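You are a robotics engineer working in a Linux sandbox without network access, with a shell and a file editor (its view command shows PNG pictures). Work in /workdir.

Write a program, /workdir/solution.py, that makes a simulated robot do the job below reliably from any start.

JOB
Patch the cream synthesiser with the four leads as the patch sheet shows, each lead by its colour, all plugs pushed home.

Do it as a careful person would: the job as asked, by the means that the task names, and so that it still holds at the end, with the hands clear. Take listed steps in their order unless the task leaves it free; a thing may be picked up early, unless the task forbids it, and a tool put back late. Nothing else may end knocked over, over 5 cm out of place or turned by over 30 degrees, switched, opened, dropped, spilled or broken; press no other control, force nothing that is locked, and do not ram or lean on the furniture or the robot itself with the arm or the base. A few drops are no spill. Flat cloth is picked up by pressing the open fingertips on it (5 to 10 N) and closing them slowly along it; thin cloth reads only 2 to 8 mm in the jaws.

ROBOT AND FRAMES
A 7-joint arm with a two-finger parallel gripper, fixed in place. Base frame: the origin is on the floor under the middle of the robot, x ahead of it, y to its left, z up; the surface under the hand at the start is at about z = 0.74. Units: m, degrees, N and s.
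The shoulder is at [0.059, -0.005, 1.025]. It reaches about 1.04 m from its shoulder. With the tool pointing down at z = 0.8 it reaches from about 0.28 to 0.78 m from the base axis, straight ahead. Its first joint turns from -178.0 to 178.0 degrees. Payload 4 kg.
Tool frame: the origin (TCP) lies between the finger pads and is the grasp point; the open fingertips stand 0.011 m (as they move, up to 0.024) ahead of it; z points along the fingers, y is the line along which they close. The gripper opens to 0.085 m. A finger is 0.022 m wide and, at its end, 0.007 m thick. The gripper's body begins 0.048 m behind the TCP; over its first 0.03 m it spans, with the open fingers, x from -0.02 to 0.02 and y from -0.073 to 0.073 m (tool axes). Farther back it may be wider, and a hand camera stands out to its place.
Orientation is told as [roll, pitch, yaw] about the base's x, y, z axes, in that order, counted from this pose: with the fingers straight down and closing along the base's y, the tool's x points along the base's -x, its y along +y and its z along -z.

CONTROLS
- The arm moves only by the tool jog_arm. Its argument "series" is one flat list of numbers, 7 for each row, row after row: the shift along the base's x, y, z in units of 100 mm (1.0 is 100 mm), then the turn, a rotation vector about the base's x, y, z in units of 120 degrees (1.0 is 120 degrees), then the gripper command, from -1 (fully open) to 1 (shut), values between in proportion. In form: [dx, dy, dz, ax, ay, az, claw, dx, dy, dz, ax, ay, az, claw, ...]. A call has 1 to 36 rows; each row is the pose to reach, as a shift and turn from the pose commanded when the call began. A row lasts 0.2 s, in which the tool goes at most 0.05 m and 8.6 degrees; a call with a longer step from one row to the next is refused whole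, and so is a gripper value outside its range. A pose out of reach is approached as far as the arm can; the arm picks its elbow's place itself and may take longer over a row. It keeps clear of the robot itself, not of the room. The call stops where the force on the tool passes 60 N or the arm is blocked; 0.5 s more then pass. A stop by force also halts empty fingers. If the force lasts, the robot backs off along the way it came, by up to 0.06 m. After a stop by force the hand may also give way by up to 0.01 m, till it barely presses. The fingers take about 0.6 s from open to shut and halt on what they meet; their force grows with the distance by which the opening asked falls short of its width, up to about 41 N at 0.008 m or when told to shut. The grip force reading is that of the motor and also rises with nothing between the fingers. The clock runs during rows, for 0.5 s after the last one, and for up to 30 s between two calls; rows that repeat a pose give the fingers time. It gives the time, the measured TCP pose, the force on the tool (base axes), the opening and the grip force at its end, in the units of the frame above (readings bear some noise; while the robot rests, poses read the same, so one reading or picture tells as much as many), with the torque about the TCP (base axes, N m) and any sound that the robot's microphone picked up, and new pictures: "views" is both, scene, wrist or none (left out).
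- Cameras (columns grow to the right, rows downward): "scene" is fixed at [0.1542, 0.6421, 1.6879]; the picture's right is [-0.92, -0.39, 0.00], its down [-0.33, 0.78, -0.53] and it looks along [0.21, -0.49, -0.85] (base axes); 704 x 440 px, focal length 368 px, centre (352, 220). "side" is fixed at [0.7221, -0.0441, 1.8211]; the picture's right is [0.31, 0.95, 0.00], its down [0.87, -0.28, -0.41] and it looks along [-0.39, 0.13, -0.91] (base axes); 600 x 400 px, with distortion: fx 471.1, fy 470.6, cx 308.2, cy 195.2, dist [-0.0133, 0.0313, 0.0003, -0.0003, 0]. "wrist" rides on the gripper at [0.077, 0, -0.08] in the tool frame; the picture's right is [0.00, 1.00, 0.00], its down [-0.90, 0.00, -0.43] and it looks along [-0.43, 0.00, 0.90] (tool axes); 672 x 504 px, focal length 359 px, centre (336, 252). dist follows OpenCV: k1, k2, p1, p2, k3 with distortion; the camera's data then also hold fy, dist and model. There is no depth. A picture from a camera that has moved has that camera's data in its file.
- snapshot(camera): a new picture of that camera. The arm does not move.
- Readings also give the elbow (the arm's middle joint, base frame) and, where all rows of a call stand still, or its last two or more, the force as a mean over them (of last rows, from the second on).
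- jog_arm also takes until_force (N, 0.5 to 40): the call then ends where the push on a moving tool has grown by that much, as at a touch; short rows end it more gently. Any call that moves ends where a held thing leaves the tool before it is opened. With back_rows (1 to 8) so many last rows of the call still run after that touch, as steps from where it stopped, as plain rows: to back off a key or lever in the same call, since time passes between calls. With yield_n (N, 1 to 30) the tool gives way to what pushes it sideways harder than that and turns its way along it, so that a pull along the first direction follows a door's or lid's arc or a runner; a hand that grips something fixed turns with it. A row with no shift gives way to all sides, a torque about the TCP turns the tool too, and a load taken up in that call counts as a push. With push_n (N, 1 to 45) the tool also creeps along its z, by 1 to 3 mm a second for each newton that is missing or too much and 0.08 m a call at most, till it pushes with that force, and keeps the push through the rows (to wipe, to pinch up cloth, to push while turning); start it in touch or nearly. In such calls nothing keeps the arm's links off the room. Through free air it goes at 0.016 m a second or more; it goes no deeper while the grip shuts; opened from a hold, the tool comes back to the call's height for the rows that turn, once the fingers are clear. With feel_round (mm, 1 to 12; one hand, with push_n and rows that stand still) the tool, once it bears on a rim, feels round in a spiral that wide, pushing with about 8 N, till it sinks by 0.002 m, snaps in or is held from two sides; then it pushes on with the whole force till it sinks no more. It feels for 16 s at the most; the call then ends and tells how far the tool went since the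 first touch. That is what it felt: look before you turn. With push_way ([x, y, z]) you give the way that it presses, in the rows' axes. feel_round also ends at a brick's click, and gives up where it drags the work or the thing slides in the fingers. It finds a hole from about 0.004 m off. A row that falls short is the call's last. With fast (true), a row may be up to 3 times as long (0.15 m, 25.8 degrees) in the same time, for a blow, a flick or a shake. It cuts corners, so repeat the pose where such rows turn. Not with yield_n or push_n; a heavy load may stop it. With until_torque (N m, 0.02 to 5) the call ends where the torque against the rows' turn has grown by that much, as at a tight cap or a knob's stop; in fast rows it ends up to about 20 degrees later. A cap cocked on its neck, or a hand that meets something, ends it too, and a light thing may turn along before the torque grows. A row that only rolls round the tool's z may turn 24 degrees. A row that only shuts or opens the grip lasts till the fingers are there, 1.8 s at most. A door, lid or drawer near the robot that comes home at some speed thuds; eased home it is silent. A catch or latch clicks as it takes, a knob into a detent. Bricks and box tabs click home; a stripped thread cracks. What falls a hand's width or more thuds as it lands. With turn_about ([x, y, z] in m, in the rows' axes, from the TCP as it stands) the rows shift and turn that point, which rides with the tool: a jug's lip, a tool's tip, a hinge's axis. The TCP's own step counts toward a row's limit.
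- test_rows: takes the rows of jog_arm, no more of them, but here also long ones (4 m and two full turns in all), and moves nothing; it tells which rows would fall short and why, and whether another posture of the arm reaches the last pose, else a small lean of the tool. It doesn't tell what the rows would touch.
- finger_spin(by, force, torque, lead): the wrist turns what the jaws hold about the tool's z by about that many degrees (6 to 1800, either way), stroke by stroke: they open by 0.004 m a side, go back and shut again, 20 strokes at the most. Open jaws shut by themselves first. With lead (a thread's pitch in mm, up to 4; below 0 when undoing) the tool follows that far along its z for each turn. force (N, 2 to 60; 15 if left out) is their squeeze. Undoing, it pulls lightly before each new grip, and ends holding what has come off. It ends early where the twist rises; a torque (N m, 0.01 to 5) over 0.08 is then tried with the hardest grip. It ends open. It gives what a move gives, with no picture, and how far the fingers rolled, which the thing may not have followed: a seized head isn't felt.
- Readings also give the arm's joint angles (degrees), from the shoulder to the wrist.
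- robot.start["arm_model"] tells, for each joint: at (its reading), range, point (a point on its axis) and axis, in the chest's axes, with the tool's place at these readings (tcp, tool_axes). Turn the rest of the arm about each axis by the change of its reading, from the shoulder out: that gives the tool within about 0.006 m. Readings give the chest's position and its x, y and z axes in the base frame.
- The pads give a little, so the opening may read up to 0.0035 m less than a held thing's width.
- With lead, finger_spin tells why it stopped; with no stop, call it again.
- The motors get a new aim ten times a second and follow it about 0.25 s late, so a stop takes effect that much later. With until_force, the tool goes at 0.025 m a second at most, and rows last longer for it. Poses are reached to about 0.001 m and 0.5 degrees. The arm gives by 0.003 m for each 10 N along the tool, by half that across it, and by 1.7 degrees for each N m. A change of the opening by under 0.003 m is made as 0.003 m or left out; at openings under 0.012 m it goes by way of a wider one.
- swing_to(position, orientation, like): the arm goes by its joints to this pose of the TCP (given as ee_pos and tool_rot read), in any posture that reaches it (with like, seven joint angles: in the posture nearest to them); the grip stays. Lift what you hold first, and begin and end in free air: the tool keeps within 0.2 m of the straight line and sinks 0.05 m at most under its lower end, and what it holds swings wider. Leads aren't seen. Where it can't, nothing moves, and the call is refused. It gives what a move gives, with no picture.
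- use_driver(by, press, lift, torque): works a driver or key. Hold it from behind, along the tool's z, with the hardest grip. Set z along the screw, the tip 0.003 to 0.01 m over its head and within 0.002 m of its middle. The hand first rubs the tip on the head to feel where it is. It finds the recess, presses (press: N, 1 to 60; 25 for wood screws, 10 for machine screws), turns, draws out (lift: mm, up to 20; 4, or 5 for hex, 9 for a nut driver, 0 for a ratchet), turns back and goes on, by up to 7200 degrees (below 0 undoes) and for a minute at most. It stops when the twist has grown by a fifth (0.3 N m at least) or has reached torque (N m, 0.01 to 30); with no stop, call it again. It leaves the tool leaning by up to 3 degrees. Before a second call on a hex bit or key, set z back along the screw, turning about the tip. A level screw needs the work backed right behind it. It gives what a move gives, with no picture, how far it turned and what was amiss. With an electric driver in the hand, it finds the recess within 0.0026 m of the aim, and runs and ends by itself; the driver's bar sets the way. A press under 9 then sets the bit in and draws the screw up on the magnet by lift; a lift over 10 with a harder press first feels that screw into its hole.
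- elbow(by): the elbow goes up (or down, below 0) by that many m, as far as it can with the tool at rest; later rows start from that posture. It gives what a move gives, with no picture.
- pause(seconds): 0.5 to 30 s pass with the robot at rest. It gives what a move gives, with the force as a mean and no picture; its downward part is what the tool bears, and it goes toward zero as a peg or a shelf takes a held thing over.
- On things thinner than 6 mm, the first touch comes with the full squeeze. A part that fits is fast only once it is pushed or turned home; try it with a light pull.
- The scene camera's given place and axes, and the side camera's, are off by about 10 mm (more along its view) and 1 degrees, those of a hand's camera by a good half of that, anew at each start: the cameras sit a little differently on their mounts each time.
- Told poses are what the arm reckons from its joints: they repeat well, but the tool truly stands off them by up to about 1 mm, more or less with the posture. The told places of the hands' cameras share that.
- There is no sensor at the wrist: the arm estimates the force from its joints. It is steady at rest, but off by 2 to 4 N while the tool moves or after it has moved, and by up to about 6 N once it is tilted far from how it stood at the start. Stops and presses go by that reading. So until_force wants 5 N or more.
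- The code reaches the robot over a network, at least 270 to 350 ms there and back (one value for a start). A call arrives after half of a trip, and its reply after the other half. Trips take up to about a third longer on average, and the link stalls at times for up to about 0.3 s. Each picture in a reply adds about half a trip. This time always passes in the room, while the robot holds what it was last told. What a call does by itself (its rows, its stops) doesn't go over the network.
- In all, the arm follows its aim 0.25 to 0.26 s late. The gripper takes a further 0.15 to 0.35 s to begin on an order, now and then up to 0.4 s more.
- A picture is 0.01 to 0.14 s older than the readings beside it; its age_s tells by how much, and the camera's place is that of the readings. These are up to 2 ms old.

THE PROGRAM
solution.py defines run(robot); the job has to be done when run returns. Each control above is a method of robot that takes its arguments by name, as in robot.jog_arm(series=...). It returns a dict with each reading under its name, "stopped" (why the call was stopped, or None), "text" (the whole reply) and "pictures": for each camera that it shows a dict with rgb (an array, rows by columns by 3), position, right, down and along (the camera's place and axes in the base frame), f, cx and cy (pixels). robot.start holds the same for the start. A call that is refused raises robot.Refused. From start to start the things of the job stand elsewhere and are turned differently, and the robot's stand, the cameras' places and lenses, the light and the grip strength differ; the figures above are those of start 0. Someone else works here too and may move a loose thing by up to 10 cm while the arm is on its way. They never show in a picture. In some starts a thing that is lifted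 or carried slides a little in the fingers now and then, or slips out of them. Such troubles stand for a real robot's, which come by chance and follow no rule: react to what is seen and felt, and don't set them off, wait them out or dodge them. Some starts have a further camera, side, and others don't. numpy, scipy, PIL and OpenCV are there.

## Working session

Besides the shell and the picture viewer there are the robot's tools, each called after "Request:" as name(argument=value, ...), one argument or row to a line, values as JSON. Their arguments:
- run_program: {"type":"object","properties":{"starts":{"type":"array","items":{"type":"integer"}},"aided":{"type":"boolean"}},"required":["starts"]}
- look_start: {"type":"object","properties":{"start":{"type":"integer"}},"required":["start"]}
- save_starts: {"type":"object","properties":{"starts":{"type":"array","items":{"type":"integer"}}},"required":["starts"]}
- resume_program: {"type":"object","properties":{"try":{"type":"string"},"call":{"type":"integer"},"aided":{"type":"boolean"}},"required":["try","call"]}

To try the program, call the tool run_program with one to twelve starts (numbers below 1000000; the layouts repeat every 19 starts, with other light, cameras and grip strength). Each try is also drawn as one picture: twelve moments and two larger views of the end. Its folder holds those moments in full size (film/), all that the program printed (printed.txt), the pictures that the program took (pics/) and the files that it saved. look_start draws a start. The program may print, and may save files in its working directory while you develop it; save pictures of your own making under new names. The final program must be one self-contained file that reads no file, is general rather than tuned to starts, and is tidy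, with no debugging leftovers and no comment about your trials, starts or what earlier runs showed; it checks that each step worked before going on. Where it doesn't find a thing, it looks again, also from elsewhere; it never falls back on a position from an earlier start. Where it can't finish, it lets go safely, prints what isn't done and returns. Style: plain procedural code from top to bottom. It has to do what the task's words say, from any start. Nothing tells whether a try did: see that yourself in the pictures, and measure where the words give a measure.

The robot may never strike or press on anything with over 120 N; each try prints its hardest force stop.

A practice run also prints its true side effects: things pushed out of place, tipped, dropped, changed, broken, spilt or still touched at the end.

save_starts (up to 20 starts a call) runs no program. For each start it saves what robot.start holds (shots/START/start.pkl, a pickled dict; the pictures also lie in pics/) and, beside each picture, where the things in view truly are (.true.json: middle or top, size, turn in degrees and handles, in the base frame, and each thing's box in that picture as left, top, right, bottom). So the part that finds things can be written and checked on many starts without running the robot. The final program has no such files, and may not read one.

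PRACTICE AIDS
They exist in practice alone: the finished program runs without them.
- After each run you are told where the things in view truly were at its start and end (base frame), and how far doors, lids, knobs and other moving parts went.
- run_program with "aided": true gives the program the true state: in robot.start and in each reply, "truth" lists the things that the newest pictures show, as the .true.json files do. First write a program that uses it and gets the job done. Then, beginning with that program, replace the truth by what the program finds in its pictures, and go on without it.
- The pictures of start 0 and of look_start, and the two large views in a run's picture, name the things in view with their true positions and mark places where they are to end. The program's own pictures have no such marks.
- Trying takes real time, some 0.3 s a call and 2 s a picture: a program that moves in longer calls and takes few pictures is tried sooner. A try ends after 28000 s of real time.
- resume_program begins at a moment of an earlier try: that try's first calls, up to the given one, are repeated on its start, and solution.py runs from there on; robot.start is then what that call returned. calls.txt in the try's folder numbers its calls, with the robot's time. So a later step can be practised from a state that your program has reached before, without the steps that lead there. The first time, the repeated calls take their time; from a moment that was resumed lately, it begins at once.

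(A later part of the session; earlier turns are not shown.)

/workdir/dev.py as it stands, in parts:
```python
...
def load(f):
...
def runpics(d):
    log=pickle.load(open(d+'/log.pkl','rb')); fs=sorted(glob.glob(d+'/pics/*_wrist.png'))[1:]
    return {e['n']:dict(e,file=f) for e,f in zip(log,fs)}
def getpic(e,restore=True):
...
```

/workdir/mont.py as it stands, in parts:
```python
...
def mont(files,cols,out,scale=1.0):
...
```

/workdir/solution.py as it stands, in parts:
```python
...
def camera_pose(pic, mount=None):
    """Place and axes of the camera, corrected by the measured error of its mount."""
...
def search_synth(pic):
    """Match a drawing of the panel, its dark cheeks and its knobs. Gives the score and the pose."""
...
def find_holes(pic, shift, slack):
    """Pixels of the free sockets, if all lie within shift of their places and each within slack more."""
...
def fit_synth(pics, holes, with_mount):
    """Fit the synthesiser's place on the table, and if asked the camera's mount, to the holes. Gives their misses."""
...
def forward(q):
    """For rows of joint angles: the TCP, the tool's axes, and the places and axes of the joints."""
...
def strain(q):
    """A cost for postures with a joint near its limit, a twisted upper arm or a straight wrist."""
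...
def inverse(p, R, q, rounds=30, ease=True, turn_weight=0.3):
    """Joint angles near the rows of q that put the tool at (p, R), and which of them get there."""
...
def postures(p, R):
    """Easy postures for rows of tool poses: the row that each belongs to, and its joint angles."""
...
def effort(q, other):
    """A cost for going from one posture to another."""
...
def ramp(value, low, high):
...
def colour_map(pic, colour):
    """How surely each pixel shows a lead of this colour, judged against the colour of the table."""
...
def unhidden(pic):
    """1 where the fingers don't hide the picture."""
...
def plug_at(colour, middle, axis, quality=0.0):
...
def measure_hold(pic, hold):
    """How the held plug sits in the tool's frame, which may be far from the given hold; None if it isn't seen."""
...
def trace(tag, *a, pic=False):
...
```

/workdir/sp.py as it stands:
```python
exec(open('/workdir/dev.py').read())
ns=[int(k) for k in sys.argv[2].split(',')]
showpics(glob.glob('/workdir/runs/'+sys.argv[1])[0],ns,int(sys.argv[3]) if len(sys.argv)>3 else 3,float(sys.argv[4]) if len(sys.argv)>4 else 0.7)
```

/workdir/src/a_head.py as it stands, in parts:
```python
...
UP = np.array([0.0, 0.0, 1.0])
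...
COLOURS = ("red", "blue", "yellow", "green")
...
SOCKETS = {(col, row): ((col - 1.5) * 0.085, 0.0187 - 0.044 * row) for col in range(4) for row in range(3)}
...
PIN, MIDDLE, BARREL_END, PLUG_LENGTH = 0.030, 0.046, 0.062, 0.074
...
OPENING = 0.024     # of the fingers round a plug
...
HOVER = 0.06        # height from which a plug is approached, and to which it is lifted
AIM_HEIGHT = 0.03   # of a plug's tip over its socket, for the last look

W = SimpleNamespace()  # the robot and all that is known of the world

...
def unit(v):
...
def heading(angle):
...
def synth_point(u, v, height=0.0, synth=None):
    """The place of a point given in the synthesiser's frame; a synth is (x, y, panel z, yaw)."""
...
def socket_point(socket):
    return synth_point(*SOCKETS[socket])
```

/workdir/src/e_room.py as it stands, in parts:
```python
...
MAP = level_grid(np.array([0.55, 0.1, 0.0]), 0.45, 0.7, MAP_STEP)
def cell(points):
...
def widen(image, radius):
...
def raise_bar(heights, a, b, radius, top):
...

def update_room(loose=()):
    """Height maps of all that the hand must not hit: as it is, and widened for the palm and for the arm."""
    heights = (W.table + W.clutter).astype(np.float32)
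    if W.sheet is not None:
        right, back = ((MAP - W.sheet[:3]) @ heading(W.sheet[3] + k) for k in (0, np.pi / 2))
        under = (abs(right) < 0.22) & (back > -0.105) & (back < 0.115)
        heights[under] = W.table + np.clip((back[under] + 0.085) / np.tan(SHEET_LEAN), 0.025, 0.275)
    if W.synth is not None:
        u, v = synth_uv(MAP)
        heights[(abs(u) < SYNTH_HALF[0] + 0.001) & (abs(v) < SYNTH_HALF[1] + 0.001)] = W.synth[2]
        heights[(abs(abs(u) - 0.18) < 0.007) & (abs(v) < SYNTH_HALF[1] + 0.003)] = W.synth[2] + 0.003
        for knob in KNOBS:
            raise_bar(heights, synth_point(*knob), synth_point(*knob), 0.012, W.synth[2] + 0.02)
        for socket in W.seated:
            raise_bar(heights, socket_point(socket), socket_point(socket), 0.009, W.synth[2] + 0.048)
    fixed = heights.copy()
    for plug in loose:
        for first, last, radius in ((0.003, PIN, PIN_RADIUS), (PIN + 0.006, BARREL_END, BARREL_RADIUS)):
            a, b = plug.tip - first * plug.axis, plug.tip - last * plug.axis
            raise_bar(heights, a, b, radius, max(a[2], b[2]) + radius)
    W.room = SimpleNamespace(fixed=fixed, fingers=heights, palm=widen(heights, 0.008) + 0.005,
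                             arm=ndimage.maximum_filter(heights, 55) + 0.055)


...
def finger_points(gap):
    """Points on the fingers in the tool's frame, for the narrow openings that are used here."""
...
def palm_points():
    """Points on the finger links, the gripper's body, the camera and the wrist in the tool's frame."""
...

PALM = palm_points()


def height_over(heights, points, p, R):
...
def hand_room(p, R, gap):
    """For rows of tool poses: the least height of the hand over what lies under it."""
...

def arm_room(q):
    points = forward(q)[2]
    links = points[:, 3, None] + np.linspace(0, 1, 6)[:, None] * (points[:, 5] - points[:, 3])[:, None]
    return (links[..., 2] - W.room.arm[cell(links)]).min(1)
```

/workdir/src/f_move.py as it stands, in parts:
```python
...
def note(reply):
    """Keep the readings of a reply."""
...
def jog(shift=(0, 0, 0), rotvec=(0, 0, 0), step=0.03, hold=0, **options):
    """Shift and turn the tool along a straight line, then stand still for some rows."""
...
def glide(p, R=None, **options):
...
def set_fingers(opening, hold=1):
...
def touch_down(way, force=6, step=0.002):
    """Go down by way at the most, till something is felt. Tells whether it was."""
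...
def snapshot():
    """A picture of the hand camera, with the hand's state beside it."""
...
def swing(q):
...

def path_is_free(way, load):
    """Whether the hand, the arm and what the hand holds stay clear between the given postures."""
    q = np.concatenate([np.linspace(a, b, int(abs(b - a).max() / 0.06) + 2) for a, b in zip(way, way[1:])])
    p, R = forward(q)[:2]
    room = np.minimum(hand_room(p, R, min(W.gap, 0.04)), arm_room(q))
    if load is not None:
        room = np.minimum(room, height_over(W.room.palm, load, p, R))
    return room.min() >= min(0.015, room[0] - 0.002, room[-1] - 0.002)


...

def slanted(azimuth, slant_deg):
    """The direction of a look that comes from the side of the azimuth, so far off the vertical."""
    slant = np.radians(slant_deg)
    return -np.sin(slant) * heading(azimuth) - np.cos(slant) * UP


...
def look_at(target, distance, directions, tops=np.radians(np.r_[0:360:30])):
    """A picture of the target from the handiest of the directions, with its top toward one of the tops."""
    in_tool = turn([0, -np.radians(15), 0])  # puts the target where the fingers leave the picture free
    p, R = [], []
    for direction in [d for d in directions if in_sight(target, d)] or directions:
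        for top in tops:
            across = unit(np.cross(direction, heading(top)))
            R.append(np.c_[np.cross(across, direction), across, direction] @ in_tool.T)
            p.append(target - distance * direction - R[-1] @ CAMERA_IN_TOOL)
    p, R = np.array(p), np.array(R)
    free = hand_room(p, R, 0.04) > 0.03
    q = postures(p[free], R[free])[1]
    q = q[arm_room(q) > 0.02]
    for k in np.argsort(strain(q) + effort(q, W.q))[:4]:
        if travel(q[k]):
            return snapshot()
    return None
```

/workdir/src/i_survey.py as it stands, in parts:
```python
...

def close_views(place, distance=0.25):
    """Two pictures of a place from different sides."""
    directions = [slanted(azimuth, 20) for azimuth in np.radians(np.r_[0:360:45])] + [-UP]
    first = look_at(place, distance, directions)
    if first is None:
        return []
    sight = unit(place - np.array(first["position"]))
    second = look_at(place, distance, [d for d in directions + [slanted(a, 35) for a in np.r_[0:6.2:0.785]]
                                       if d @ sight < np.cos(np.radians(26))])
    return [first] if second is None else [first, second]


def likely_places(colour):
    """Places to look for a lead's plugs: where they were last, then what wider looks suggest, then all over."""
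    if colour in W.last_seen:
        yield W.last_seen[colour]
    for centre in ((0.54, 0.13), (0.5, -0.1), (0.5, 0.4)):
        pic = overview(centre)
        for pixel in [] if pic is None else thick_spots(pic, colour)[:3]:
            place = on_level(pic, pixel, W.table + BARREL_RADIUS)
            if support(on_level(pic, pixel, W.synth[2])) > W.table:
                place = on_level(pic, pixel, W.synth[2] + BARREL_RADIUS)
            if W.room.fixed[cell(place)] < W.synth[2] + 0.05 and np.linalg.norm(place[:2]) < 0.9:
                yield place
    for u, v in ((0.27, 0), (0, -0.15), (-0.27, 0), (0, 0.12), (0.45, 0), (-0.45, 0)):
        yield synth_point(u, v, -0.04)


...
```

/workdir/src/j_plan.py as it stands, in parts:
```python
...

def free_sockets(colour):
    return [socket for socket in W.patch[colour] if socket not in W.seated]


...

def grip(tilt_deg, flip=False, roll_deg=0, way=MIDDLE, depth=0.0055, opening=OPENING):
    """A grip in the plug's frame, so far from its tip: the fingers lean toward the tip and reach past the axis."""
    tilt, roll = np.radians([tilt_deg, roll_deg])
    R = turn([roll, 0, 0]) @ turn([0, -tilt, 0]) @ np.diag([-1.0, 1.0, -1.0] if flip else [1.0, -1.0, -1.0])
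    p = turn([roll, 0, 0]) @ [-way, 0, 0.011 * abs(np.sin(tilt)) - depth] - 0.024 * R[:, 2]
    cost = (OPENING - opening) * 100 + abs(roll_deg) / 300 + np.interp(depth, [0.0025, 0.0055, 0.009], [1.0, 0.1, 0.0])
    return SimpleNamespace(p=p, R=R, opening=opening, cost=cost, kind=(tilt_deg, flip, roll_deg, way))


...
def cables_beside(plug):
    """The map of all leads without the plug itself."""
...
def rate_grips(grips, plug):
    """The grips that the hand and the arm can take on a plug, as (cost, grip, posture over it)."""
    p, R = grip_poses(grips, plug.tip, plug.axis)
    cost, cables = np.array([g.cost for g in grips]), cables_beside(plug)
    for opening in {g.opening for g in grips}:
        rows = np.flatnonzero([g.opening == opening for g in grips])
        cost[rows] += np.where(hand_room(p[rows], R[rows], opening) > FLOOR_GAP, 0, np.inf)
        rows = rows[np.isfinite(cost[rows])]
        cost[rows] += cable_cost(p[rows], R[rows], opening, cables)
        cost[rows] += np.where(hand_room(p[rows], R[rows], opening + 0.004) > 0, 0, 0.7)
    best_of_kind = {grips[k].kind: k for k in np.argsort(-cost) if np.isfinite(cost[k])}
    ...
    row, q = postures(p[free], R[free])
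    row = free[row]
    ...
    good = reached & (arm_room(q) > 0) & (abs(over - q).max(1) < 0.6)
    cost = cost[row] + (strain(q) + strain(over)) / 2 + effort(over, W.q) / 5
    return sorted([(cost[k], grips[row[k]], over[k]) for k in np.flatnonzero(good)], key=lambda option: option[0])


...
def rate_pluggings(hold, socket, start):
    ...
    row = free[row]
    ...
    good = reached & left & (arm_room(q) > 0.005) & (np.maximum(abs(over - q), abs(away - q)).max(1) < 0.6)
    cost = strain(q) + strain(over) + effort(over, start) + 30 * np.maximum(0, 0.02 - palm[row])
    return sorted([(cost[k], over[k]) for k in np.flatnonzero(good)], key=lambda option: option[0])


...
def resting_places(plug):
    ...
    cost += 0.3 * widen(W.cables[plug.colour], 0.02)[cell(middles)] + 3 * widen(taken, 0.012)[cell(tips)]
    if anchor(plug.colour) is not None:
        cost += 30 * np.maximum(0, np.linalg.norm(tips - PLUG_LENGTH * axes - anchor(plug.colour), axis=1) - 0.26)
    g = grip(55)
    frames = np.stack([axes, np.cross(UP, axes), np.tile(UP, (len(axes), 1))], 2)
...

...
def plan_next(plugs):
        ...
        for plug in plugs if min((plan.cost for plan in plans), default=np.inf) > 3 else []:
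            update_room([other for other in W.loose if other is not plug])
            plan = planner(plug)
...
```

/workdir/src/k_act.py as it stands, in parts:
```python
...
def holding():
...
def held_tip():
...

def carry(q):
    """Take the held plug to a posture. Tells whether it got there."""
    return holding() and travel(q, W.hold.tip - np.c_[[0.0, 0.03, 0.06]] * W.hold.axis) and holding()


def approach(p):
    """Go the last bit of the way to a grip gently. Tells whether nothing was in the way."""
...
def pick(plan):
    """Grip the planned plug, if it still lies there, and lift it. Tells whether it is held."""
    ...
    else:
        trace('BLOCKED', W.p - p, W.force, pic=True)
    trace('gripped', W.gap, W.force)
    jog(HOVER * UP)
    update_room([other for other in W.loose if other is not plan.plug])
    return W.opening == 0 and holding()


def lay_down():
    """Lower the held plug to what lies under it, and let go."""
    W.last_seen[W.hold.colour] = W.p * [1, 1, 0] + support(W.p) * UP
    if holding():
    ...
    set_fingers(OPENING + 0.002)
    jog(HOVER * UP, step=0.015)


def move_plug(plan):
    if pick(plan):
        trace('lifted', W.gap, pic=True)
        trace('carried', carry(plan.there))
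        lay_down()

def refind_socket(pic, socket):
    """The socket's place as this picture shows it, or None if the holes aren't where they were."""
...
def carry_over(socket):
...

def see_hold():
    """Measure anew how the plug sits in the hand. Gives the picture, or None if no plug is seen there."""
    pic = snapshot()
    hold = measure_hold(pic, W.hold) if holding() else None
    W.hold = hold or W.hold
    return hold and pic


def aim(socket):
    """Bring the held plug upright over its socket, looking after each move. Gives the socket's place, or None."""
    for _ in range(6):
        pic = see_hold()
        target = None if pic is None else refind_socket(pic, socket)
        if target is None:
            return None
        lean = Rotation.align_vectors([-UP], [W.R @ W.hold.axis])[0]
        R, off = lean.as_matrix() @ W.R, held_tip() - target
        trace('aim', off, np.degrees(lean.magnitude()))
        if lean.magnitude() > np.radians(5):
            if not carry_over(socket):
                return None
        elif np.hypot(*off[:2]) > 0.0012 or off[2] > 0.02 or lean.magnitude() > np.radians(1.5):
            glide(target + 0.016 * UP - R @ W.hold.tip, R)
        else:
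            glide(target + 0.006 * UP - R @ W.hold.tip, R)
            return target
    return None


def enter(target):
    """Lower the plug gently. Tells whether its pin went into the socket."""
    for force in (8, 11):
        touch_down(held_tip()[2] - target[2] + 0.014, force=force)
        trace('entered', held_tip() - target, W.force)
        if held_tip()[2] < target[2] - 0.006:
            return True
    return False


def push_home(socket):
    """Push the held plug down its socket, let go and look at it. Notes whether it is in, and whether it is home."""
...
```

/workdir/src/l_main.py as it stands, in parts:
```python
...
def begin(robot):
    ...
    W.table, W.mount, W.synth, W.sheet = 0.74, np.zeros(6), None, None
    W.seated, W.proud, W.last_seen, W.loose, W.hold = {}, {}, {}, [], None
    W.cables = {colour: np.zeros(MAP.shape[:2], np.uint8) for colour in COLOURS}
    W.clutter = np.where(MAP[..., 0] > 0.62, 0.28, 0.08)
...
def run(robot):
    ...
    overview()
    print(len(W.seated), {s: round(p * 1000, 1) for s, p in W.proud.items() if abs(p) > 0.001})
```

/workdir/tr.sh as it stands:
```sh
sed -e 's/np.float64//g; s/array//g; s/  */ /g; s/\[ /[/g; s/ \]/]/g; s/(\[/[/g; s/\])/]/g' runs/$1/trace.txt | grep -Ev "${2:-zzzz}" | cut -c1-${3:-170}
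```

View /workdir/v/a.png

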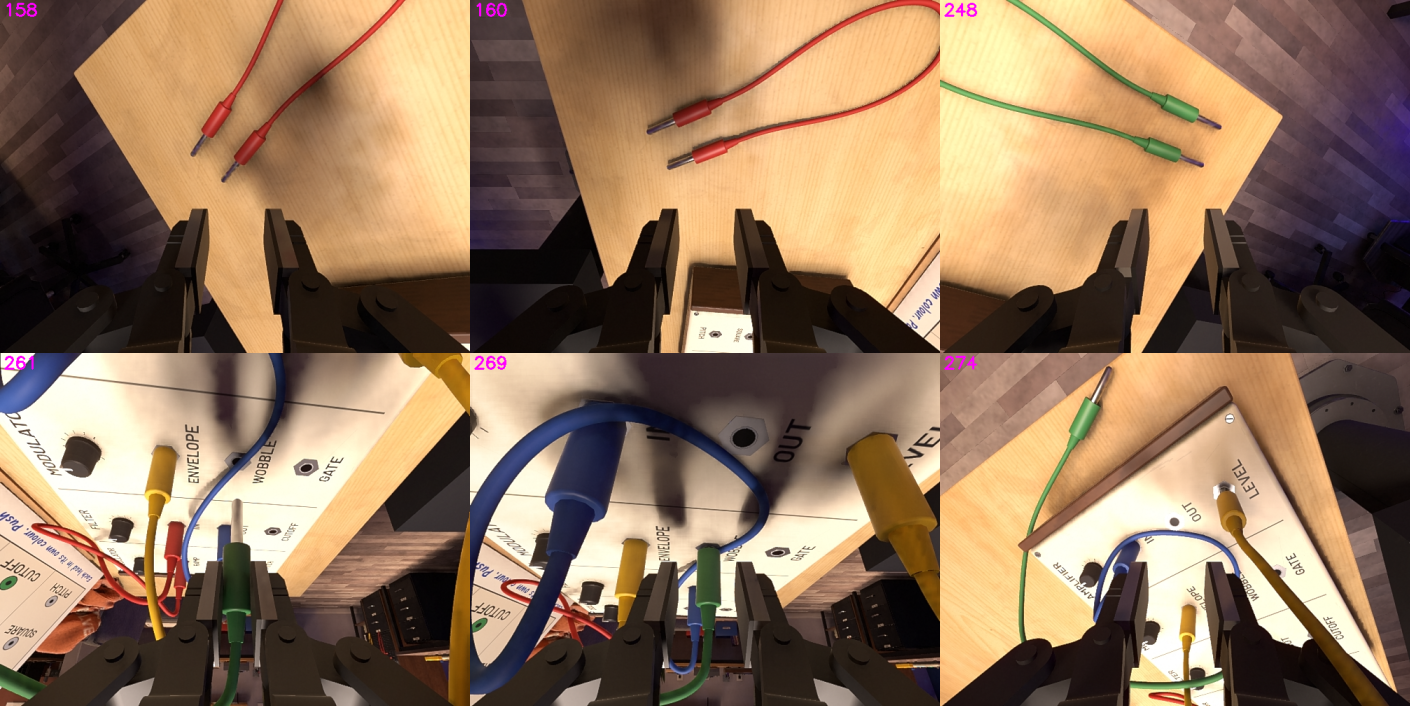

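```bash
cd /workdir; rm -rf src_011; cp -r src src_011; python3 - <<'E'
import re
def sub(f,a,b,n=1):
    s=open(f).read(); assert s.count(a)>=1,(f,a); open(f,'w').write(s.replace(a,b) if n==0 else s.replace(a,b,n))
def cut(f,a,b,new):
    s=open(f).read(); i=s.index(a); j=s.index(b,i) if b else len(s); open(f,'w').write(s[:i]+new+s[j:])

# room
sub('src/e_room.py','def update_room(loose=()):\n    """Height maps of all that the hand must not hit: as it is, and widened for the palm and for the arm."""',
 'def update_room(loose=(), carried=None):\n    """Height maps of all that the hand must not hit, also widened for palm and arm, and of the leads in the air."""')
sub('src/e_room.py','synth_point(*knob), 0.012, W.synth[2] + 0.02)','synth_point(*knob), 0.014, W.synth[2] + 0.026)')
sub('src/e_room.py','''    W.room = SimpleNamespace(fixed=fixed, fingers=heights, palm=widen(heights, 0.008) + 0.005,
                             arm=ndimage.maximum_filter(heights, 55) + 0.055)''',
'''    wires = np.max([W.wires[colour] for colour in COLOURS if colour != carried], 0)
    W.room = SimpleNamespace(fixed=fixed, fingers=heights, palm=widen(heights, 0.008) + 0.005,
                             arm=ndimage.maximum_filter(heights, 55) + 0.055, wires=widen(wires, 0.012))''')
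sub('src/e_room.py','PALM = palm_points()\n','PALM = palm_points()\nHAND = np.r_[PALM, finger_points(OPENING)[::4]]\n')
sub('src/e_room.py','def arm_room(q):','''def sinking(p, R, points=HAND):
    """For rows of tool poses: how far the hand is below the top of the leads that stand in the air."""
    return np.maximum(0, -height_over(W.room.wires, points, p, R))


def arm_room(q):''')

cut('src/f_move.py','def path_is_free','def slanted','''def with_load(load):
    return HAND if load is None else np.r_[HAND, load.tip - np.c_[[0.0, 0.03, 0.06]] * load.axis]


def path_is_free(way, load):
    """Whether the hand, the arm and the plug that is the load stay clear between the given postures."""
    q = np.concatenate([np.linspace(a, b, int(abs(b - a).max() / 0.06) + 2) for a, b in zip(way, way[1:])])
    p, R = forward(q)[:2]
    rooms = [np.minimum(hand_room(p, R, min(W.gap, 0.04)), arm_room(q)) - 0.015, -sinking(p, R, with_load(load))]
    if load is not None:
        rooms.append(height_over(W.room.palm, with_load(load)[-3:], p, R) - 0.015)
        rooms.append(slack(load.colour, p + R @ (load.tip - PLUG_LENGTH * load.axis)))
    return all(room.min() >= min(0, room[0] - 0.002, room[-1] - 0.002) for room in rooms)


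def find_way(start, goal, load=None):
    """Postures that lead from start to goal, with the TCP on a straight line or on an arch over it."""
    ends = forward(np.array([start, goal]))[0]
    for arch in (0.0, 0.03, 0.06, 0.1, 0.16, 0.24):
        for n in (1, 2, 3, 5, 8):
            part = np.linspace(0, 1, n + 1)[:, None]
            line = ends[0] + part * (ends[1] - ends[0]) + arch * np.sqrt(4 * part * (1 - part)) * UP
            way = start + part * (goal - start)
            way, reached = inverse(line, np.eye(3), way, rounds=10, ease=False, turn_weight=0.0)
            way[0], way[-1] = start, goal
            sag = np.linalg.norm(forward((way[1:] + way[:-1]) / 2)[0] - (line[1:] + line[:-1]) / 2, axis=1)
            if reached.all() and sag.max() < (0.08 if load is None else 0.025) and path_is_free(way, load):
                return way[1:]
    return None


def over_leads(q, load):
    """The posture straight above q in which the hand is clear of the leads, or as near to it as the arm gets."""
    p, R = forward(q[None])[:2]
    depth = sinking(p, R, with_load(load))[0]
    lifts = np.linspace(depth + 0.012, 0.001, 8)[:, None] * UP
    raised, reached = inverse(p + lifts, R, np.tile(q, (8, 1)), rounds=12, ease=False)
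    return raised[reached.argmax()] if depth and reached.any() else q


def pull(p):
    """Go to a place slowly, giving up where a lead holds the hand back. Tells whether it got there."""
    return not (glide(p, step=0.01, until_force=6)["stopped"] and glide(p, step=0.005, until_force=7)["stopped"])


def rise(top):
    """Go straight up to a height; if a lead hangs on the hand, slip out of it. Tells whether the hand is free."""
    start, behind = W.p, unit(-W.R[:, 2] * [1, 1, 0] + 1e-3 * W.R[:, 0] * [1, 1, 0])
    aside = np.cross(UP, behind)
    for dodge in (0 * UP, 0.07 * behind, -0.06 * behind, 0.13 * behind, 0.07 * aside, -0.07 * aside):
        if dodge.any():
            trace('SNAG', W.p - start, pic=True)
            level = np.r_[start[:2], max(start[2], W.p[2] - 0.06)]
            if hand_room(np.linspace(level, level + dodge, 10), np.tile(W.R, (10, 1, 1)), W.gap).min() < 0:
                continue
            pull(level)
            pull(level + dodge)
        if pull(np.r_[W.p[:2], top]):
            return True
    return False


def travel(goal, load=None):
    """Take the arm to a posture; among leads it only goes straight up and down. Tells whether it got there."""
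    start, end = over_leads(W.q, load), over_leads(goal, load)
    (top, p), (_, R) = forward(np.array([start, goal]))[:2]
    if abs(goal - W.q).max() < 0.005:
        return True
    if find_way(start, end, load) is None or (start is not W.q and not rise(top[2])):
        return False
    way = find_way(W.q, end, load)
    try:
        for q in [] if way is None else way:
            swing(q)
    except W.robot.Refused:
        return False
    if way is None or np.linalg.norm(forward(end[None])[0][0] - W.p) > 0.01:
        return False
    return end is goal or not glide(p, R, step=0.015)["stopped"]


''')
sub('src/f_move.py','''    q = q[arm_room(q) > 0.02]
    for k in np.argsort(strain(q) + effort(q, W.q))[:4]:''','''    q = q[arm_room(q) > 0.02]
    for k in np.argsort(strain(q) + effort(q, W.q) + 30 * sinking(*forward(q)[:2]))[:4]:''')

cut('src/j_plan.py','def free_sockets','def grip(','')
sub('src/a_head.py','''    return synth_point(*SOCKETS[socket])
''','''    return synth_point(*SOCKETS[socket])


def free_sockets(colour):
    return [socket for socket in W.patch[colour] if socket not in W.seated]


def anchors(colour):
    """Where a lead leaves those of its plugs that stand in sockets."""
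    return [socket_point(socket) + (PLUG_LENGTH - PIN) * UP for socket in W.seated if W.seated[socket] == colour]


def slack(colour, ends):
    """For rows of places: how much farther the lead could easily reach."""
    return np.min([np.ones(len(ends))] + [0.32 - np.linalg.norm(ends - a, axis=1) for a in anchors(colour)], 0)
''')
sub('src/j_plan.py','''    if anchor(plug.colour) is not None:
        cost += 30 * np.maximum(0, np.linalg.norm(tips - PLUG_LENGTH * axes - anchor(plug.colour), axis=1) - 0.26)
''','''    cost += 30 * np.maximum(0, 0.06 - slack(plug.colour, tips - PLUG_LENGTH * axes))
''')
sub('src/j_plan.py','''    cost, cables = np.array([g.cost for g in grips]), cables_beside(plug)
''','''    cost, cables = np.array([g.cost for g in grips]), cables_beside(plug)
    for failed_p, failed_R in W.failed_grips:
        cost += 3.0 * (np.linalg.norm(p - failed_p, axis=1) < 0.015) * ((R * failed_R).sum((1, 2)) > 2.9)
''')
sub('src/j_plan.py','''    cost = cost[row] + (strain(q) + strain(over)) / 2 + effort(over, W.q) / 5
''','''    cost = cost[row] + (strain(q) + strain(over)) / 2 + effort(over, W.q) / 5 + 8 * sinking(p[row], R[row])
''')
sub('src/j_plan.py','''    cost = strain(q) + strain(over) + effort(over, start) + 30 * np.maximum(0, 0.02 - palm[row])
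''','''    cost = 30 * np.maximum(0, 0.02 - palm) + 12 * sinking(p, R, PALM)
    for anchor in anchors(hold.colour):
        cost += 0.6 * ramp(-R[:, :, 2] @ unit((anchor - socket_point(socket)) * [1, 1, 0] + 1e-6), 0.1, 0.55)
    cost = cost[row] + strain(q) + strain(over) + effort(over, start)
''')
sub('src/j_plan.py','update_room([other for other in W.loose if other is not plug])','update_room([other for other in W.loose if other is not plug], plug.colour)')

# survey
cut('src/i_survey.py','def close_views','def likely_places','''def views(place, count, distance, slants, tops=np.radians(np.r_[0:360:30]), apart=26):
    """Pictures of a place from so many directions, each well apart from the others."""
    directions, pics = [slanted(azimuth, slant) for slant in slants for azimuth in np.radians(np.r_[0:360:45])], []
    while directions and len(pics) < count:
        pic = look_at(place, distance, directions, tops)
        if pic is None:
            break
        pics.append(pic)
        sight = unit(place - np.array(pic["position"]))
        directions = [d for d in directions if d @ sight < np.cos(np.radians(apart))]
    return pics


def close_views(place):
    return views(place, 2, 0.25, (8, 20, 32))


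def expect_wires(colour):
    """Until a lead has been looked at again, count on it standing as high as it can."""
    for anchor in anchors(colour):
        raise_bar(W.wires[colour], anchor, anchor, 0.17, W.synth[2] + 0.2)


def map_wires(pics):
    """Height maps of the leads that stand in the panel: the highest places where the pictures agree on a colour."""
    votes = []
    for pic in pics:
        marks = cv2.dilate(np.dstack([colour_map(pic, colour) > 0.4 for colour in COLOURS]).astype(np.uint8), np.ones((3, 3)))
        votes.append(np.where(unhidden(pic)[..., None] > 0, 3 * marks, 2).astype(np.uint8))
    heights = np.zeros((*MAP.shape[:2], len(COLOURS)), np.float32)
    for z in W.table + np.r_[0.03:0.3:0.004]:
        total = 0
        for pic, vote in zip(pics, votes):
            origin, R = camera_pose(pic)
            lens = np.array([[pic["f"], 0, pic["cx"] - 0.5], [0, pic["f"], pic["cy"] - 0.5], [0, 0, 1]])
            warp = lens @ R.T @ np.c_[MAP[0, 1] - MAP[0, 0], MAP[1, 0] - MAP[0, 0], MAP[0, 0] + z * UP - origin]
            total += cv2.warpPerspective(vote, warp, MAP.shape[1::-1], borderValue=(2,) * 4,
                                         flags=cv2.INTER_NEAREST | cv2.WARP_INVERSE_MAP)
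        heights[total >= 2 * len(pics) + 2] = z
    for k, colour in enumerate(COLOURS):
        within = np.zeros(MAP.shape[:2], np.float32)
        for anchor in anchors(colour):
            raise_bar(within, anchor, anchor, 0.3, 1)
        W.wires[colour] = heights[..., k] * within


def refit_synth(pics):
    """Follow the synthesiser if it has been moved. Tells whether its holes are seen where they are then expected."""
    before = W.synth.copy()
    for guess, shift in ((lambda: before, 0.003), (lambda: search_synth(pics[0])[1], 0.02)):
        W.synth = guess()
        for shift, play in ((shift, 0.004), (0.002, 0.003)):
            holes = [find_holes(pic, shift, play) for pic in pics]
            misses = fit_synth(pics, holes, False) if sum(map(len, holes)) >= 5 else np.ones(1)
        trace('refit', [len(h) for h in holes], np.median(misses), W.synth - before)
        if np.median(misses) < 0.001:
            if np.linalg.norm((W.synth - before) * [1, 1, 1, 0.15]) < 0.0015:
                W.synth = before
            return True
    W.synth = before
    return False


def look_over():
    """Look at the whole panel from three sides, to see where it stands and how high the leads reach."""
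    update_room()
    pics = views(synth_point(0, 0, 0.04), 3, 0.48, (15, 28), W.synth[3] + np.radians([90, 65, 115, -90, -65, -115]), 32)
    if len(pics) >= 2:
        refit_synth(pics)
        map_wires(pics)
    update_room()
    trace('wires', len(pics), [round(max(0, float(W.wires[c].max() - W.synth[2])), 3) for c in COLOURS])
    return pics


''')

# act
cut('src/k_act.py','def carry(q)','def approach','''def carry(q):
    """Take the held plug to a posture. Tells whether it got there."""
    return holding() and travel(q, W.hold) and holding()


''')
sub('src/k_act.py','''    else:
        trace('BLOCKED', W.p - p, W.force, pic=True)
    trace('gripped', W.gap, W.force)
    jog(HOVER * UP)
    update_room([other for other in W.loose if other is not plan.plug])
    return W.opening == 0 and holding()
''','''    else:
        trace('BLOCKED', W.p - p, W.force, pic=True)
    trace('gripped', W.gap, W.force)
    jog(HOVER * UP)
    update_room([other for other in W.loose if other is not plan.plug], plug.colour)
    if W.opening == 0 and holding():
        return True
    W.failed_grips.append((p, R))
    return False
''')
cut('src/k_act.py','def see_hold',None,'''def see_hold():
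    """Measure anew how the plug sits in the hand. Gives the picture, or None if no plug is seen there."""
    pic = snapshot()
    hold = measure_hold(pic, W.hold) if holding() else None
    if hold is None:
        return None
    if W.hold.quality and np.linalg.norm(hold.tip - W.hold.tip) < 0.002 and hold.axis @ W.hold.axis > 0.998:
        hold = plug_at(hold.colour, (hold.middle + W.hold.middle) / 2, unit(hold.axis + W.hold.axis), hold.quality)
    W.hold = hold
    return pic


def tip_to(place, **options):
    return glide(place - W.R @ W.hold.tip, **options)


def aim(socket):
    """Bring the held plug upright over its socket, looking after each move. Gives the socket's place, or None."""
    for _ in range(6):
        pic = see_hold()
        target = None if pic is None else refind_socket(pic, socket)
        if target is None:
            return None
        lean = Rotation.align_vectors([-UP], [W.R @ W.hold.axis])[0]
        R, off = lean.as_matrix() @ W.R, held_tip() - target
        trace('aim', off, np.degrees(lean.magnitude()))
        if lean.magnitude() > np.radians(6):
            if not carry_over(socket):
                return None
        elif np.hypot(*off[:2]) > 0.0015 or off[2] > 0.02 or lean.magnitude() > np.radians(2):
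            glide(target + 0.016 * UP - R @ W.hold.tip, R)
        else:
            return target
    return None


def enter(target):
    """Lower the plug gently, at the target and then just beside it. Tells whether its pin went into the socket."""
    behind = unit(-W.R[:, 2] * [1, 1, 0])
    for back, side in ((0, 0), (0.0018, 0), (-0.0018, 0), (0, 0.0018), (0, -0.0018)):
        tip_to(target + back * behind + side * np.cross(UP, behind) + 0.005 * UP)
        for force in (7, 10):
            touch_down(held_tip()[2] - target[2] + 0.014, force=force)
            trace('entered', held_tip() - target, W.force)
            if held_tip()[2] < target[2] - 0.007:
                return holding()
        trace('MISS', pic=True)
        jog(0.005 * UP)
    return False


def push_home(target):
    """Push the held plug down its socket in small steps, then ease off. Tells whether it snapped home."""
    home, rest, stiffest = target[2] - PIN - 0.001, W.force[2], 0.0
    W.snapped = False
    jog(min(home + 0.005 - held_tip()[2], 0) * UP, step=0.004, hold=2)
    steps = []
    for _ in range(12):
        left, force = held_tip()[2] - home, W.force[2] - rest
        steps.append((round(left * 1000, 1), round(force)))
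        stiffest = max(stiffest, force) if left > 0.007 else stiffest
        if W.snapped or left < -0.003 or force > 42 or (left < 0.007 and force > max(stiffest, 12) + 10):
            break
        jog(-0.003 * UP, hold=2)
    if W.snapped:
        jog(-0.002 * UP, hold=2)
    trace('pushed', W.snapped, steps, held_tip() - target, W.force)
    jog(np.clip((W.force[2] - rest) / ARM_STIFFNESS, 0, 0.018) * UP, step=0.005)
    return W.snapped


def sweep(target, way, stroke):
    """With the held plug's pin, push a lead that lies by the socket along the panel, as far as there is room."""
    tips = target + np.c_[np.r_[-0.014:stroke:0.002]] * way
    p = tips - W.R @ W.hold.tip
    free = widen(W.room.fingers, 0.01)[cell(tips)] < W.synth[2] + 0.005
    free &= hand_room(p, np.tile(W.R, (len(p), 1, 1)), W.gap) > 0.003
    p = p[np.cumprod(free) > 0]
    trace('sweep', way, len(p))
    if len(p):
        glide(p[0] + 0.012 * UP)
        glide(p[0], step=0.004)
        glide(p[-1], step=0.005, until_force=7)
        trace('swept', W.force, pic=True)
        jog(0.012 * UP)


def seat(socket):
    """Push the held plug home; while a lead lies under its barrel, pull it out and sweep that lead away.

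    Tells whether the plug ends in the socket. W.snapped tells whether it is home.
    """
    W.snapped, misses, first = False, 0, np.arctan2(W.R[1, 1], W.R[0, 1])
    for attempt in range(8):
        target = aim(socket)
        if target is None or misses == 2:
            return False
        if not enter(target):
            misses += 1
        elif push_home(target) or attempt == 7:
            return True
        else:
            trace('TRAPPED', pic=True)
            tip_to(target + 0.016 * UP, step=0.005)
            if not see_hold():
                return False
            sweep(target, heading(first + 2.4 * attempt), 0.035 + 0.004 * attempt)
        tip_to(target + 0.016 * UP)
    return False


def let_go_of(socket):
    """Open the fingers round a plug that stands in its socket, and draw them off it."""
    W.seated[socket], W.home[socket] = W.hold.colour, W.snapped
    set_fingers(OPENING + 0.002)
    jog(-0.04 * W.R[:, 2], step=0.012)
    expect_wires(W.hold.colour)


def plug_in(plan):
    """Take the planned plug to its socket and push it home, or else lay it back."""
    if not pick(plan):
        return
    if see_hold() and W.gap < 0.016 and carry_over(plan.socket) and seat(plan.socket):
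        let_go_of(plan.socket)
        for other in W.loose:
            if other.colour == plan.plug.colour and other is not plan.plug:
                away = (other.middle - socket_point(plan.socket)) * [1, 1, 0]
                W.last_seen[other.colour] = other.middle - unit(away) * max(0, np.linalg.norm(away) - 0.32)
    else:
        trace('GIVEUP', W.gap, pic=True)
        carry(plan.q)
        lay_down()
''')
sub('src/k_act.py','''    jog(HOVER * UP, step=0.015)
''','''    jog(HOVER * UP, step=0.015)
    expect_wires(W.hold.colour)
''')
sub('src/a_head.py','''AIM_HEIGHT = 0.03   # of a plug's tip over its socket, for the last look
''','''AIM_HEIGHT = 0.03   # of a plug's tip over its socket, for the last look
ARM_STIFFNESS = 2400  # N/m
''')
sub('src/l_main.py','''    W.seated, W.proud, W.last_seen, W.loose, W.hold = {}, {}, {}, [], None
''','''    W.seated, W.home, W.last_seen, W.loose, W.hold, W.failed_grips = {}, {}, {}, [], None, []
    W.wires = {colour: np.zeros(MAP.shape[:2], np.float32) for colour in COLOURS}
''')
sub('src/l_main.py','''        else:
            move_plug(plan)
''','''        else:
            move_plug(plan)
        if W.seated:
            look_over()
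''')
sub('src/l_main.py','''print(len(W.seated), {s: round(p * 1000, 1) for s, p in W.proud.items() if abs(p) > 0.001})''','''print(len(W.seated), [s for s in W.home if not W.home[s]])''')
E
cat > mkres.py <<'E'
# python3 mkres.py code.py TRY:CALL ...  -> solution.py that restores W and runs code.py's go()
import sys,glob,gzip,pickle,base64,re,os
states={}
for a in sys.argv[2:]:
    d,n=a.split(':'); n=int(n); d='runs/'+d
    f=max((f for f in glob.glob(d+'/W*.pkl.gz') if int(re.findall(r'W(\d+)',f)[0])<=n),key=lambda f:int(re.findall(r'W(\d+)',f)[0]))
    S=pickle.load(gzip.open(f)); log=pickle.load(open(d+'/log.pkl','rb'))
    S.update([e for e in log if e['n']<=n][-1]['W'])
    t=[float(l.split()[1]) for l in open(d+'/calls.txt') if l.split()[0]==str(n)][0]
    states[t]=base64.b64encode(gzip.compress(pickle.dumps(S))).decode()
os.system('sh build.sh')
open('solution.py','a').write('\nSTATES=%r\n'%states+open(sys.argv[1]).read()+'''
def _run(robot):
    import gzip,base64
    S=pickle.loads(gzip.decompress(base64.b64decode(STATES[min(STATES,key=lambda t:abs(t-robot.start['time_s']))])))
    W.home={s:True for s in S['seated']}; W.failed_grips=[]; W.wires={c:np.zeros(MAP.shape[:2],np.float32) for c in COLOURS}
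    vars(W).update(S); W.robot=robot; note(robot.start); W.opening=0.0 if W.gap<0.018 else OPENING; update_room()
    go()
''')
E
cat > g1.py <<'E'
def go():
    socket=min(SOCKETS,key=lambda s:np.linalg.norm((socket_point(s)-held_tip())[:2]))
    tip_to(socket_point(socket)+0.016*UP,step=0.005)
    if seat(socket): let_go_of(socket)
    look_over()
E
python3 mkres.py g1.py 011_start2:157 011_start5:240 011_start5:267 011_start0:265; for a in 011_start2:157 011_start5:240 011_start5:267; do grep -E "^(${a#*:}) " runs/${a%:*}/trace.txt | cut -c1-100; done
```

```text
1616 solution.py
157 336 entered [-0.0004  0.0008 -0.0111] [-1.  -0.5  6.7]
240 480 entered [-0.0005  0.0001 -0.0114] [0.8 0.5 8.4]
267 535 entered [ 0.0001 -0.0007 -0.0115] [ 1.3 -0.8  2.1]
```

```bash
cd /workdir; cat > t14.py <<'E'
exec(open('/workdir/dev.py').read())
VERB=True
ims=[]
for d in sorted(glob.glob('runs/011_start[125]')):
    P=runpics(d); ns=sorted(P)[-4:]
    pics=[getpic(P[n]) for n in ns]; pics=[p for p in pics if p['position'][2]>1.0][:3]
    W.wires={}
    t=time.time(); print(refit_synth(pics)); t1=time.time(); map_wires(pics); print(len(pics),t1-t,time.time()-t1,[round(float(W.wires[c].max()-W.synth[2]),3) for c in COLOURS])
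    print([ (t['name'][:8],round(t['centre'][2]+t['size'][2]/2-0.798,3)) for t in P[ns[-1]]['truth'] if 'lead' in t['name']])
    h=np.max(list(W.wires.values()),0); i,j=cell(W.synth[:3])
    im=cv2.applyColorMap((np.clip((h-0.76)/0.22,0,1)*255).astype(np.uint8),cv2.COLORMAP_JET)[i-110:i+110,j-150:j+150][::-1,::-1]
    ims.append(cv2.resize(im,None,fx=1.5,fy=1.5,interpolation=0))
mont(ims,3,'v/a.png',1)
E
python3 t14.py
```

```text
refit [4, 3, 2] 0.0005161320042330488 [0.0006 0.0004 0.     0.0011]
True
3 0.23527956008911133 0.8261814117431641 [0.24, 0.192, 0.068, 0.156]Traceback (most recent call last):
  File "/workdir/t14.py", line 9, in <module>
    print([ (t['name'][:8],round(t['centre'][2]+t['size'][2]/2-0.798,3)) for t in P[ns[-1]]['truth'] if 'lead' in t['name']])
                                                ~^^^^^^^^
KeyError: 'size'
```

```bash
cd /workdir; sed -i "s/print(\[ (t\['name'\].*/print([t for t in P[ns[-1]]['truth'] if 'lead' in t['name']][:1],[p['position'].round(2) for p in pics])/" t14.py; python3 t14.py
```

```text
refit [4, 3, 2] 0.0005161320042330488 [0.0006 0.0004 0.     0.0011]
True
3 0.21273565292358398 0.7765474319458008 [0.24, 0.192, 0.068, 0.156]
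[{'name': 'red patch lead', 'centre': [0.551, 0.357, 0.833], 'corners': [[0.512, 0.405, 0.804], [0.551, 0.275, 0.84], [0.553, 0.276, 0.861], [0.555, 0.414, 0.814]], 'top_z': 0.868}] [array([0.47, 0.01, 1.15]), array([0.41, 0.43, 1.15]), array([0.47, 0.13, 1.37])]
refit [4, 3, 4] 0.000988689099571796 [ 0.0004  0.0002  0.     -0.0008]
True
3 0.20264816284179688 0.7413439750671387 [0.24, 0.188, 0.24, 0.148]
[{'name': 'red patch lead', 'centre': [0.494, 0.214, 0.831], 'corners': [[0.457, 0.197, 0.841], [0.543, 0.176, 0.803], [0.56, 0.202, 0.798], [0.435, 0.282, 0.856]], 'top_z': 0.871}] [array([ 0.49, -0.08,  1.15]), array([0.37, 0.37, 1.15]), array([0.47, 0.13, 1.37])]
refit [4, 4, 3] 0.00038596888174782047 [ 0.0006 -0.      0.      0.0015]
True
3 0.2199382781982422 0.712824821472168 [0.24, 0.068, 0.108, 0.08]
[{'name': 'red patch lead', 'centre': [0.519, 0.313, 0.848], 'corners': [[0.45, 0.284, 0.841], [0.591, 0.295, 0.834], [0.591, 0.319, 0.824], [0.459, 0.369, 0.84]], 'top_z': 0.87}] [array([0.61, 0.15, 1.15]), array([0.46, 0.02, 1.15]), array([0.35, 0.47, 1.15])]
```

View /workdir/v/a.png

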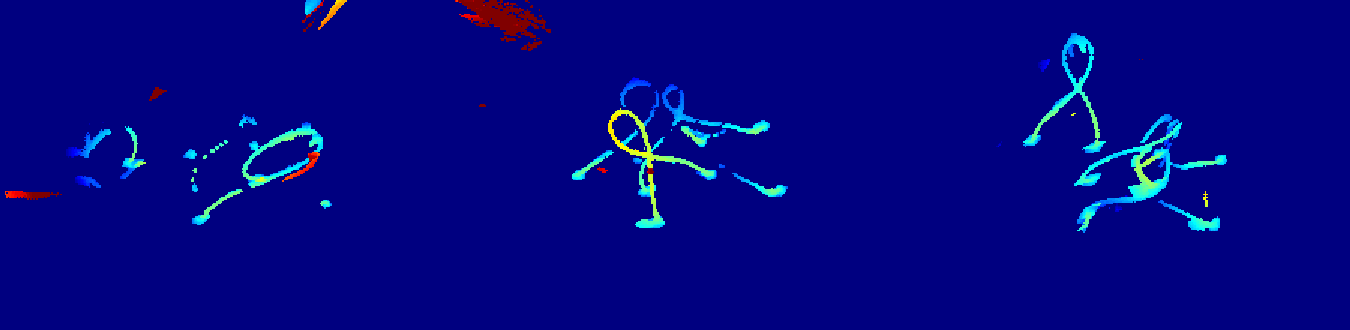

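Request:
resume_program(
  try="011_start2",
  call=157,
  aided=true,
)

```text
start 2: the program ran to its end; ended at 386 s after 27 calls; force stops 0; side effects: none; picture: runs/014_start2/film.png
truly, at the start (base frame, m): red patch lead middle [0.464, 0.458, 0.744]; red patch plug middle [0.333, 0.483, 0.747], turned 76.0 degrees; red patch plug middle [0.347, 0.521, 0.747], turned -115.0 degrees; blue patch lead middle [0.511, -0.132, 0.744]; blue patch plug middle [0.38, -0.157, 0.747], turned 99.0 degrees; blue patch plug middle [0.379, -0.117, 0.747], turned -94.0 degrees; yellow patch lead middle [0.496, -0.207, 0.744]; yellow patch plug middle [0.364, -0.23, 0.747], turned 110.0 degrees; yellow patch plug middle [0.364, -0.19, 0.747], turned -122.0 degrees; green patch lead middle [0.52, -0.279, 0.744]; green patch plug middle [0.39, -0.308, 0.747], turned 104.0 degrees; green patch plug middle [0.386, -0.268, 0.747], turned -90.0 degrees; patch synthesiser amplifier knob middle [0.546, 0.045, 0.807], turned to 135.0 degrees (shut 0.0, open 270.0); patch synthesiser modulator knob middle [0.524, 0.127, 0.807], turned to 135.0 degrees (shut 0.0, open 270.0)
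truly, at the end (base frame, m): red patch lead middle [0.464, 0.458, 0.744]; red patch plug middle [0.333, 0.483, 0.747], turned 76.0 degrees; red patch plug middle [0.347, 0.521, 0.747], turned -115.0 degrees; blue patch lead middle [0.496, 0.135, 0.839]; blue patch plug middle [0.502, 0.033, 0.805], turned 101.0 degrees; blue patch plug middle [0.415, 0.186, 0.805], turned -12.0 degrees; yellow patch lead middle [0.451, 0.108, 0.841]; yellow patch plug middle [0.417, 0.01, 0.805], turned 110.0 degrees; yellow patch plug middle [0.48, 0.115, 0.805], turned 3.0 degrees; green patch lead middle [0.52, -0.279, 0.744]; green patch plug middle [0.39, -0.308, 0.747], turned 104.0 degrees; green patch plug middle [0.386, -0.268, 0.747], turned -87.0 degrees; patch synthesiser oscillator knob middle [0.479, 0.291, 0.807], turned to 135.0 degrees (shut 0.0, open 270.0); patch synthesiser filter knob middle [0.502, 0.209, 0.807], turned to 135.0 degrees (shut 0.0, open 270.0); patch synthesiser middle [0.451, 0.152, 0.77], turned -75.0 degrees
truly, parts that move: patch synthesiser amplifier knob turns from 0 (shut) to 270 (open) degrees: 135 at the start, 135 to 135 on the way, 135 at the end; patch synthesiser modulator knob turns from 0 (shut) to 270 (open) degrees: 135 at the start, 135 to 135 on the way, 135 at the end; patch synthesiser filter knob turns from 0 (shut) to 270 (open) degrees: 135 at the start, 135 to 135 on the way, 135 at the end; patch synthesiser oscillator knob turns from 0 (shut) to 270 (open) degrees: 135 at the start, 135 to 135 on the way, 135 at the end
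```

Request:
resume_program(
  try="011_start5",
  call=240,
  aided=true,
)

```text
start 5: the program ran to its end; ended at 550 s after 41 calls; force stops 1, the hardest at 60 N; side effects: patch synth amplifier was changed; picture: runs/015_start5/film.png
truly, at the start (base frame, m): red patch lead middle [0.434, 0.594, 0.744]; red patch plug middle [0.318, 0.53, 0.747], turned 116.0 degrees; red patch plug middle [0.304, 0.568, 0.747], turned -75.0 degrees; blue patch lead middle [0.548, -0.069, 0.743]; blue patch plug middle [0.414, -0.067, 0.747], turned -121.0 degrees; blue patch plug middle [0.421, -0.028, 0.747], turned -120.0 degrees; yellow patch lead middle [0.428, -0.028, 0.745]; yellow patch plug middle [0.293, -0.033, 0.747], turned 81.0 degrees; yellow patch plug middle [0.3, 0.007, 0.747], turned 81.0 degrees; green patch lead middle [0.473, -0.127, 0.746]; green patch plug middle [0.363, -0.201, 0.747], turned -72.0 degrees; green patch plug middle [0.344, -0.165, 0.747], turned -65.0 degrees; patch synthesiser amplifier knob middle [0.479, 0.111, 0.807], turned to 135.0 degrees (shut 0.0, open 270.0); patch synthesiser modulator knob middle [0.487, 0.196, 0.807], turned to 135.0 degrees (shut 0.0, open 270.0); patch synthesiser filter knob middle [0.495, 0.28, 0.807], turned to 135.0 degrees (shut 0.0, open 270.0); patch synthesiser middle [0.428, 0.244, 0.77], turned -96.0 degrees
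truly, at the end (base frame, m): red patch lead middle [0.519, 0.313, 0.848]; red patch plug middle [0.458, 0.369, 0.805], turned -58.0 degrees; red patch plug middle [0.45, 0.284, 0.805], turned -137.0 degrees; blue patch lead middle [0.441, 0.204, 0.837]; blue patch plug middle [0.406, 0.289, 0.805], turned -150.0 degrees; blue patch plug middle [0.434, 0.115, 0.806], turned 136.0 degrees; yellow patch lead middle [0.422, 0.193, 0.837]; yellow patch plug middle [0.442, 0.2, 0.806], turned 159.0 degrees; yellow patch plug middle [0.346, 0.124, 0.806], turned 118.0 degrees; green patch lead middle [0.44, 0.094, 0.811]; green patch plug middle [0.398, 0.204, 0.805], turned 95.0 degrees; green patch plug middle [0.353, -0.07, 0.747], turned 147.0 degrees; patch synthesiser filter knob middle [0.496, 0.28, 0.807], turned to 135.0 degrees (shut 0.0, open 270.0); patch synthesiser modulator knob middle [0.488, 0.195, 0.807], turned to 128.3 degrees (shut 0.0, open 270.0); patch synthesiser oscillator knob middle [0.504, 0.364, 0.807], turned to 135.0 degrees (shut 0.0, open 270.0); patch synthesiser middle [0.428, 0.244, 0.77], turned -96.0 degrees
truly, parts that move: patch synthesiser amplifier knob turns from 0 (shut) to 270 (open) degrees: 135 at the start, 124.4 to 135 on the way, 124.4 at the end; patch synthesiser modulator knob turns from 0 (shut) to 270 (open) degrees: 135 at the start, 128.3 to 135 on the way, 128.3 at the end; patch synthesiser filter knob turns from 0 (shut) to 270 (open) degrees: 135 at the start, 135 to 135 on the way, 135 at the end; patch synthesiser oscillator knob turns from 0 (shut) to 270 (open) degrees: 135 at the start, 135 to 135 on the way, 135 at the end
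```

```bash
cd /workdir; sh tr.sh 014_start2 'hold|holes|offset' 190;  sh tr.sh 015_start5 'hold|holes|offset' 190
```

```text
2 338 aim [0.0004 0.0005 0.0113] 5.661
4 340 aim [-0.0059 0.0157 0.0236] 24.0116
7 344 aim [0.0128 -0.0149 0.0307] 21.7931
9 348 aim [0.0007 -0.0008 0.0316] 3.6828
11 350 aim [-0.0002 0.0007 0.0161] 0.3186
13 355 entered [0.0001 -0.0002 -0.011] [1.4 1.9 -0.5]
18 363 TEXT None : snap
19 365 pushed True [((12.9), 14), ((12.0), 17), ((8.4), 16), ((4.9), 17), ((2.0), 18)] [0.0006 -0. -0.0294] [-1.4 0.2 20.1]
27 385 refit [7, 7] 0.0005 [0.0004 0.0004 0. 0.0003]
27 385 wires 2 [0, 0.204, 0.224, 0]
2 482 aim [-0.0005 0.0013 0.0132] 0.3054
4 487 entered [-0.0003 0.0004 -0.0113] [1.4 1.7 1.9]
12 499 pushed False [((11.7), 12), ((10.5), 17), ((7.0), 16), ((4.1), 18), ((3.5), 23), ((1.8), 26), ((-1.4), 26), ((-3.9), 25)] [-0.0004 0.0027 -0.0349] [-1.9 0.9 27.3]
14 500 TRAPPED
16 504 sweep [-0.9652 -0.2615 0.] 25
20 510 swept [3.3 0.7 -0.2]
23 513 aim [-0. 0.0002 0.0153] 4.0758
25 515 aim [0.0009 -0.0007 0.0171] 0.3723
27 520 entered [-0.0002 0.0008 -0.0114] [1. 0.9 1.5]
32 528 TEXT None : snap
stops so far: 1, the hardest at 60 N
33 529 pushed True [((11.8), 17), ((11.0), 20), ((5.6), 14), ((2.5), 15), ((0.8), 18)] [-0.0002 0.0018 -0.0301] [-1. 0. 25.5]
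41 549 refit [5, 3] 0.0003 [0.001 0.0004 0. 0.0007]
41 549 wires 2 [0.156, 0.14, 0.16, 0.18]
```

```bash
cd /workdir; sh tr.sh 014_start2 'holes|offset|aim' 190 | head -6; python3 - <<'E'
exec(open('/workdir/dev.py').read())
def pics2(d):
    log=pickle.load(open(d+'/log.pkl','rb')); fs=sorted(glob.glob(d+'/pics/*_wrist.png')); return log,fs
for d in ('runs/014_start2','runs/015_start5'):
    log,fs=pics2(d); print([e['n'] for e in log],[os.path.basename(f)[:3] for f in fs])
E
```

```text
2 338 hold 0.8059 [0.0219 0.0007 0.0656] 49.3494
4 340 hold 0.7622 [0.005 0.0024 0.071] 73.0937
7 344 hold 0.8356 [0.0235 0.0005 0.0648] 51.362
9 348 hold 0.8898 [0.0228 0.0003 0.064] 55.0772
11 350 hold 0.9104 [0.0226 -0.0003 0.0635] 55.0272
13 355 entered [0.0001 -0.0002 -0.011] [1.4 1.9 -0.5]
[2, 4, 7, 9, 11, 25, 27] ['194', '196', '199', '201', '203', '219', '221']
[2, 14, 16, 20, 23, 25, 39, 41] ['284', '297', '299', '303', '306', '308', '323', '325']
```

```bash
cd /workdir; ls runs/014_start2/pics | head -3; sed -i "s#fs=sorted(glob.glob(d+'/pics/\*_wrist.png'))\[1:\]#fs=sorted(glob.glob(d+'/pics/*_wrist.png'))[-len(log):]#" dev.py; python3 sp.py 014_start2 2,4,7,11,25,27 3 0.7; cp v/a.png v/b.png; python3 sp.py 015_start5 2,14,16,20,25,41 3 0.7
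```

```text
194_wrist.json
194_wrist.png
196_wrist.json
```

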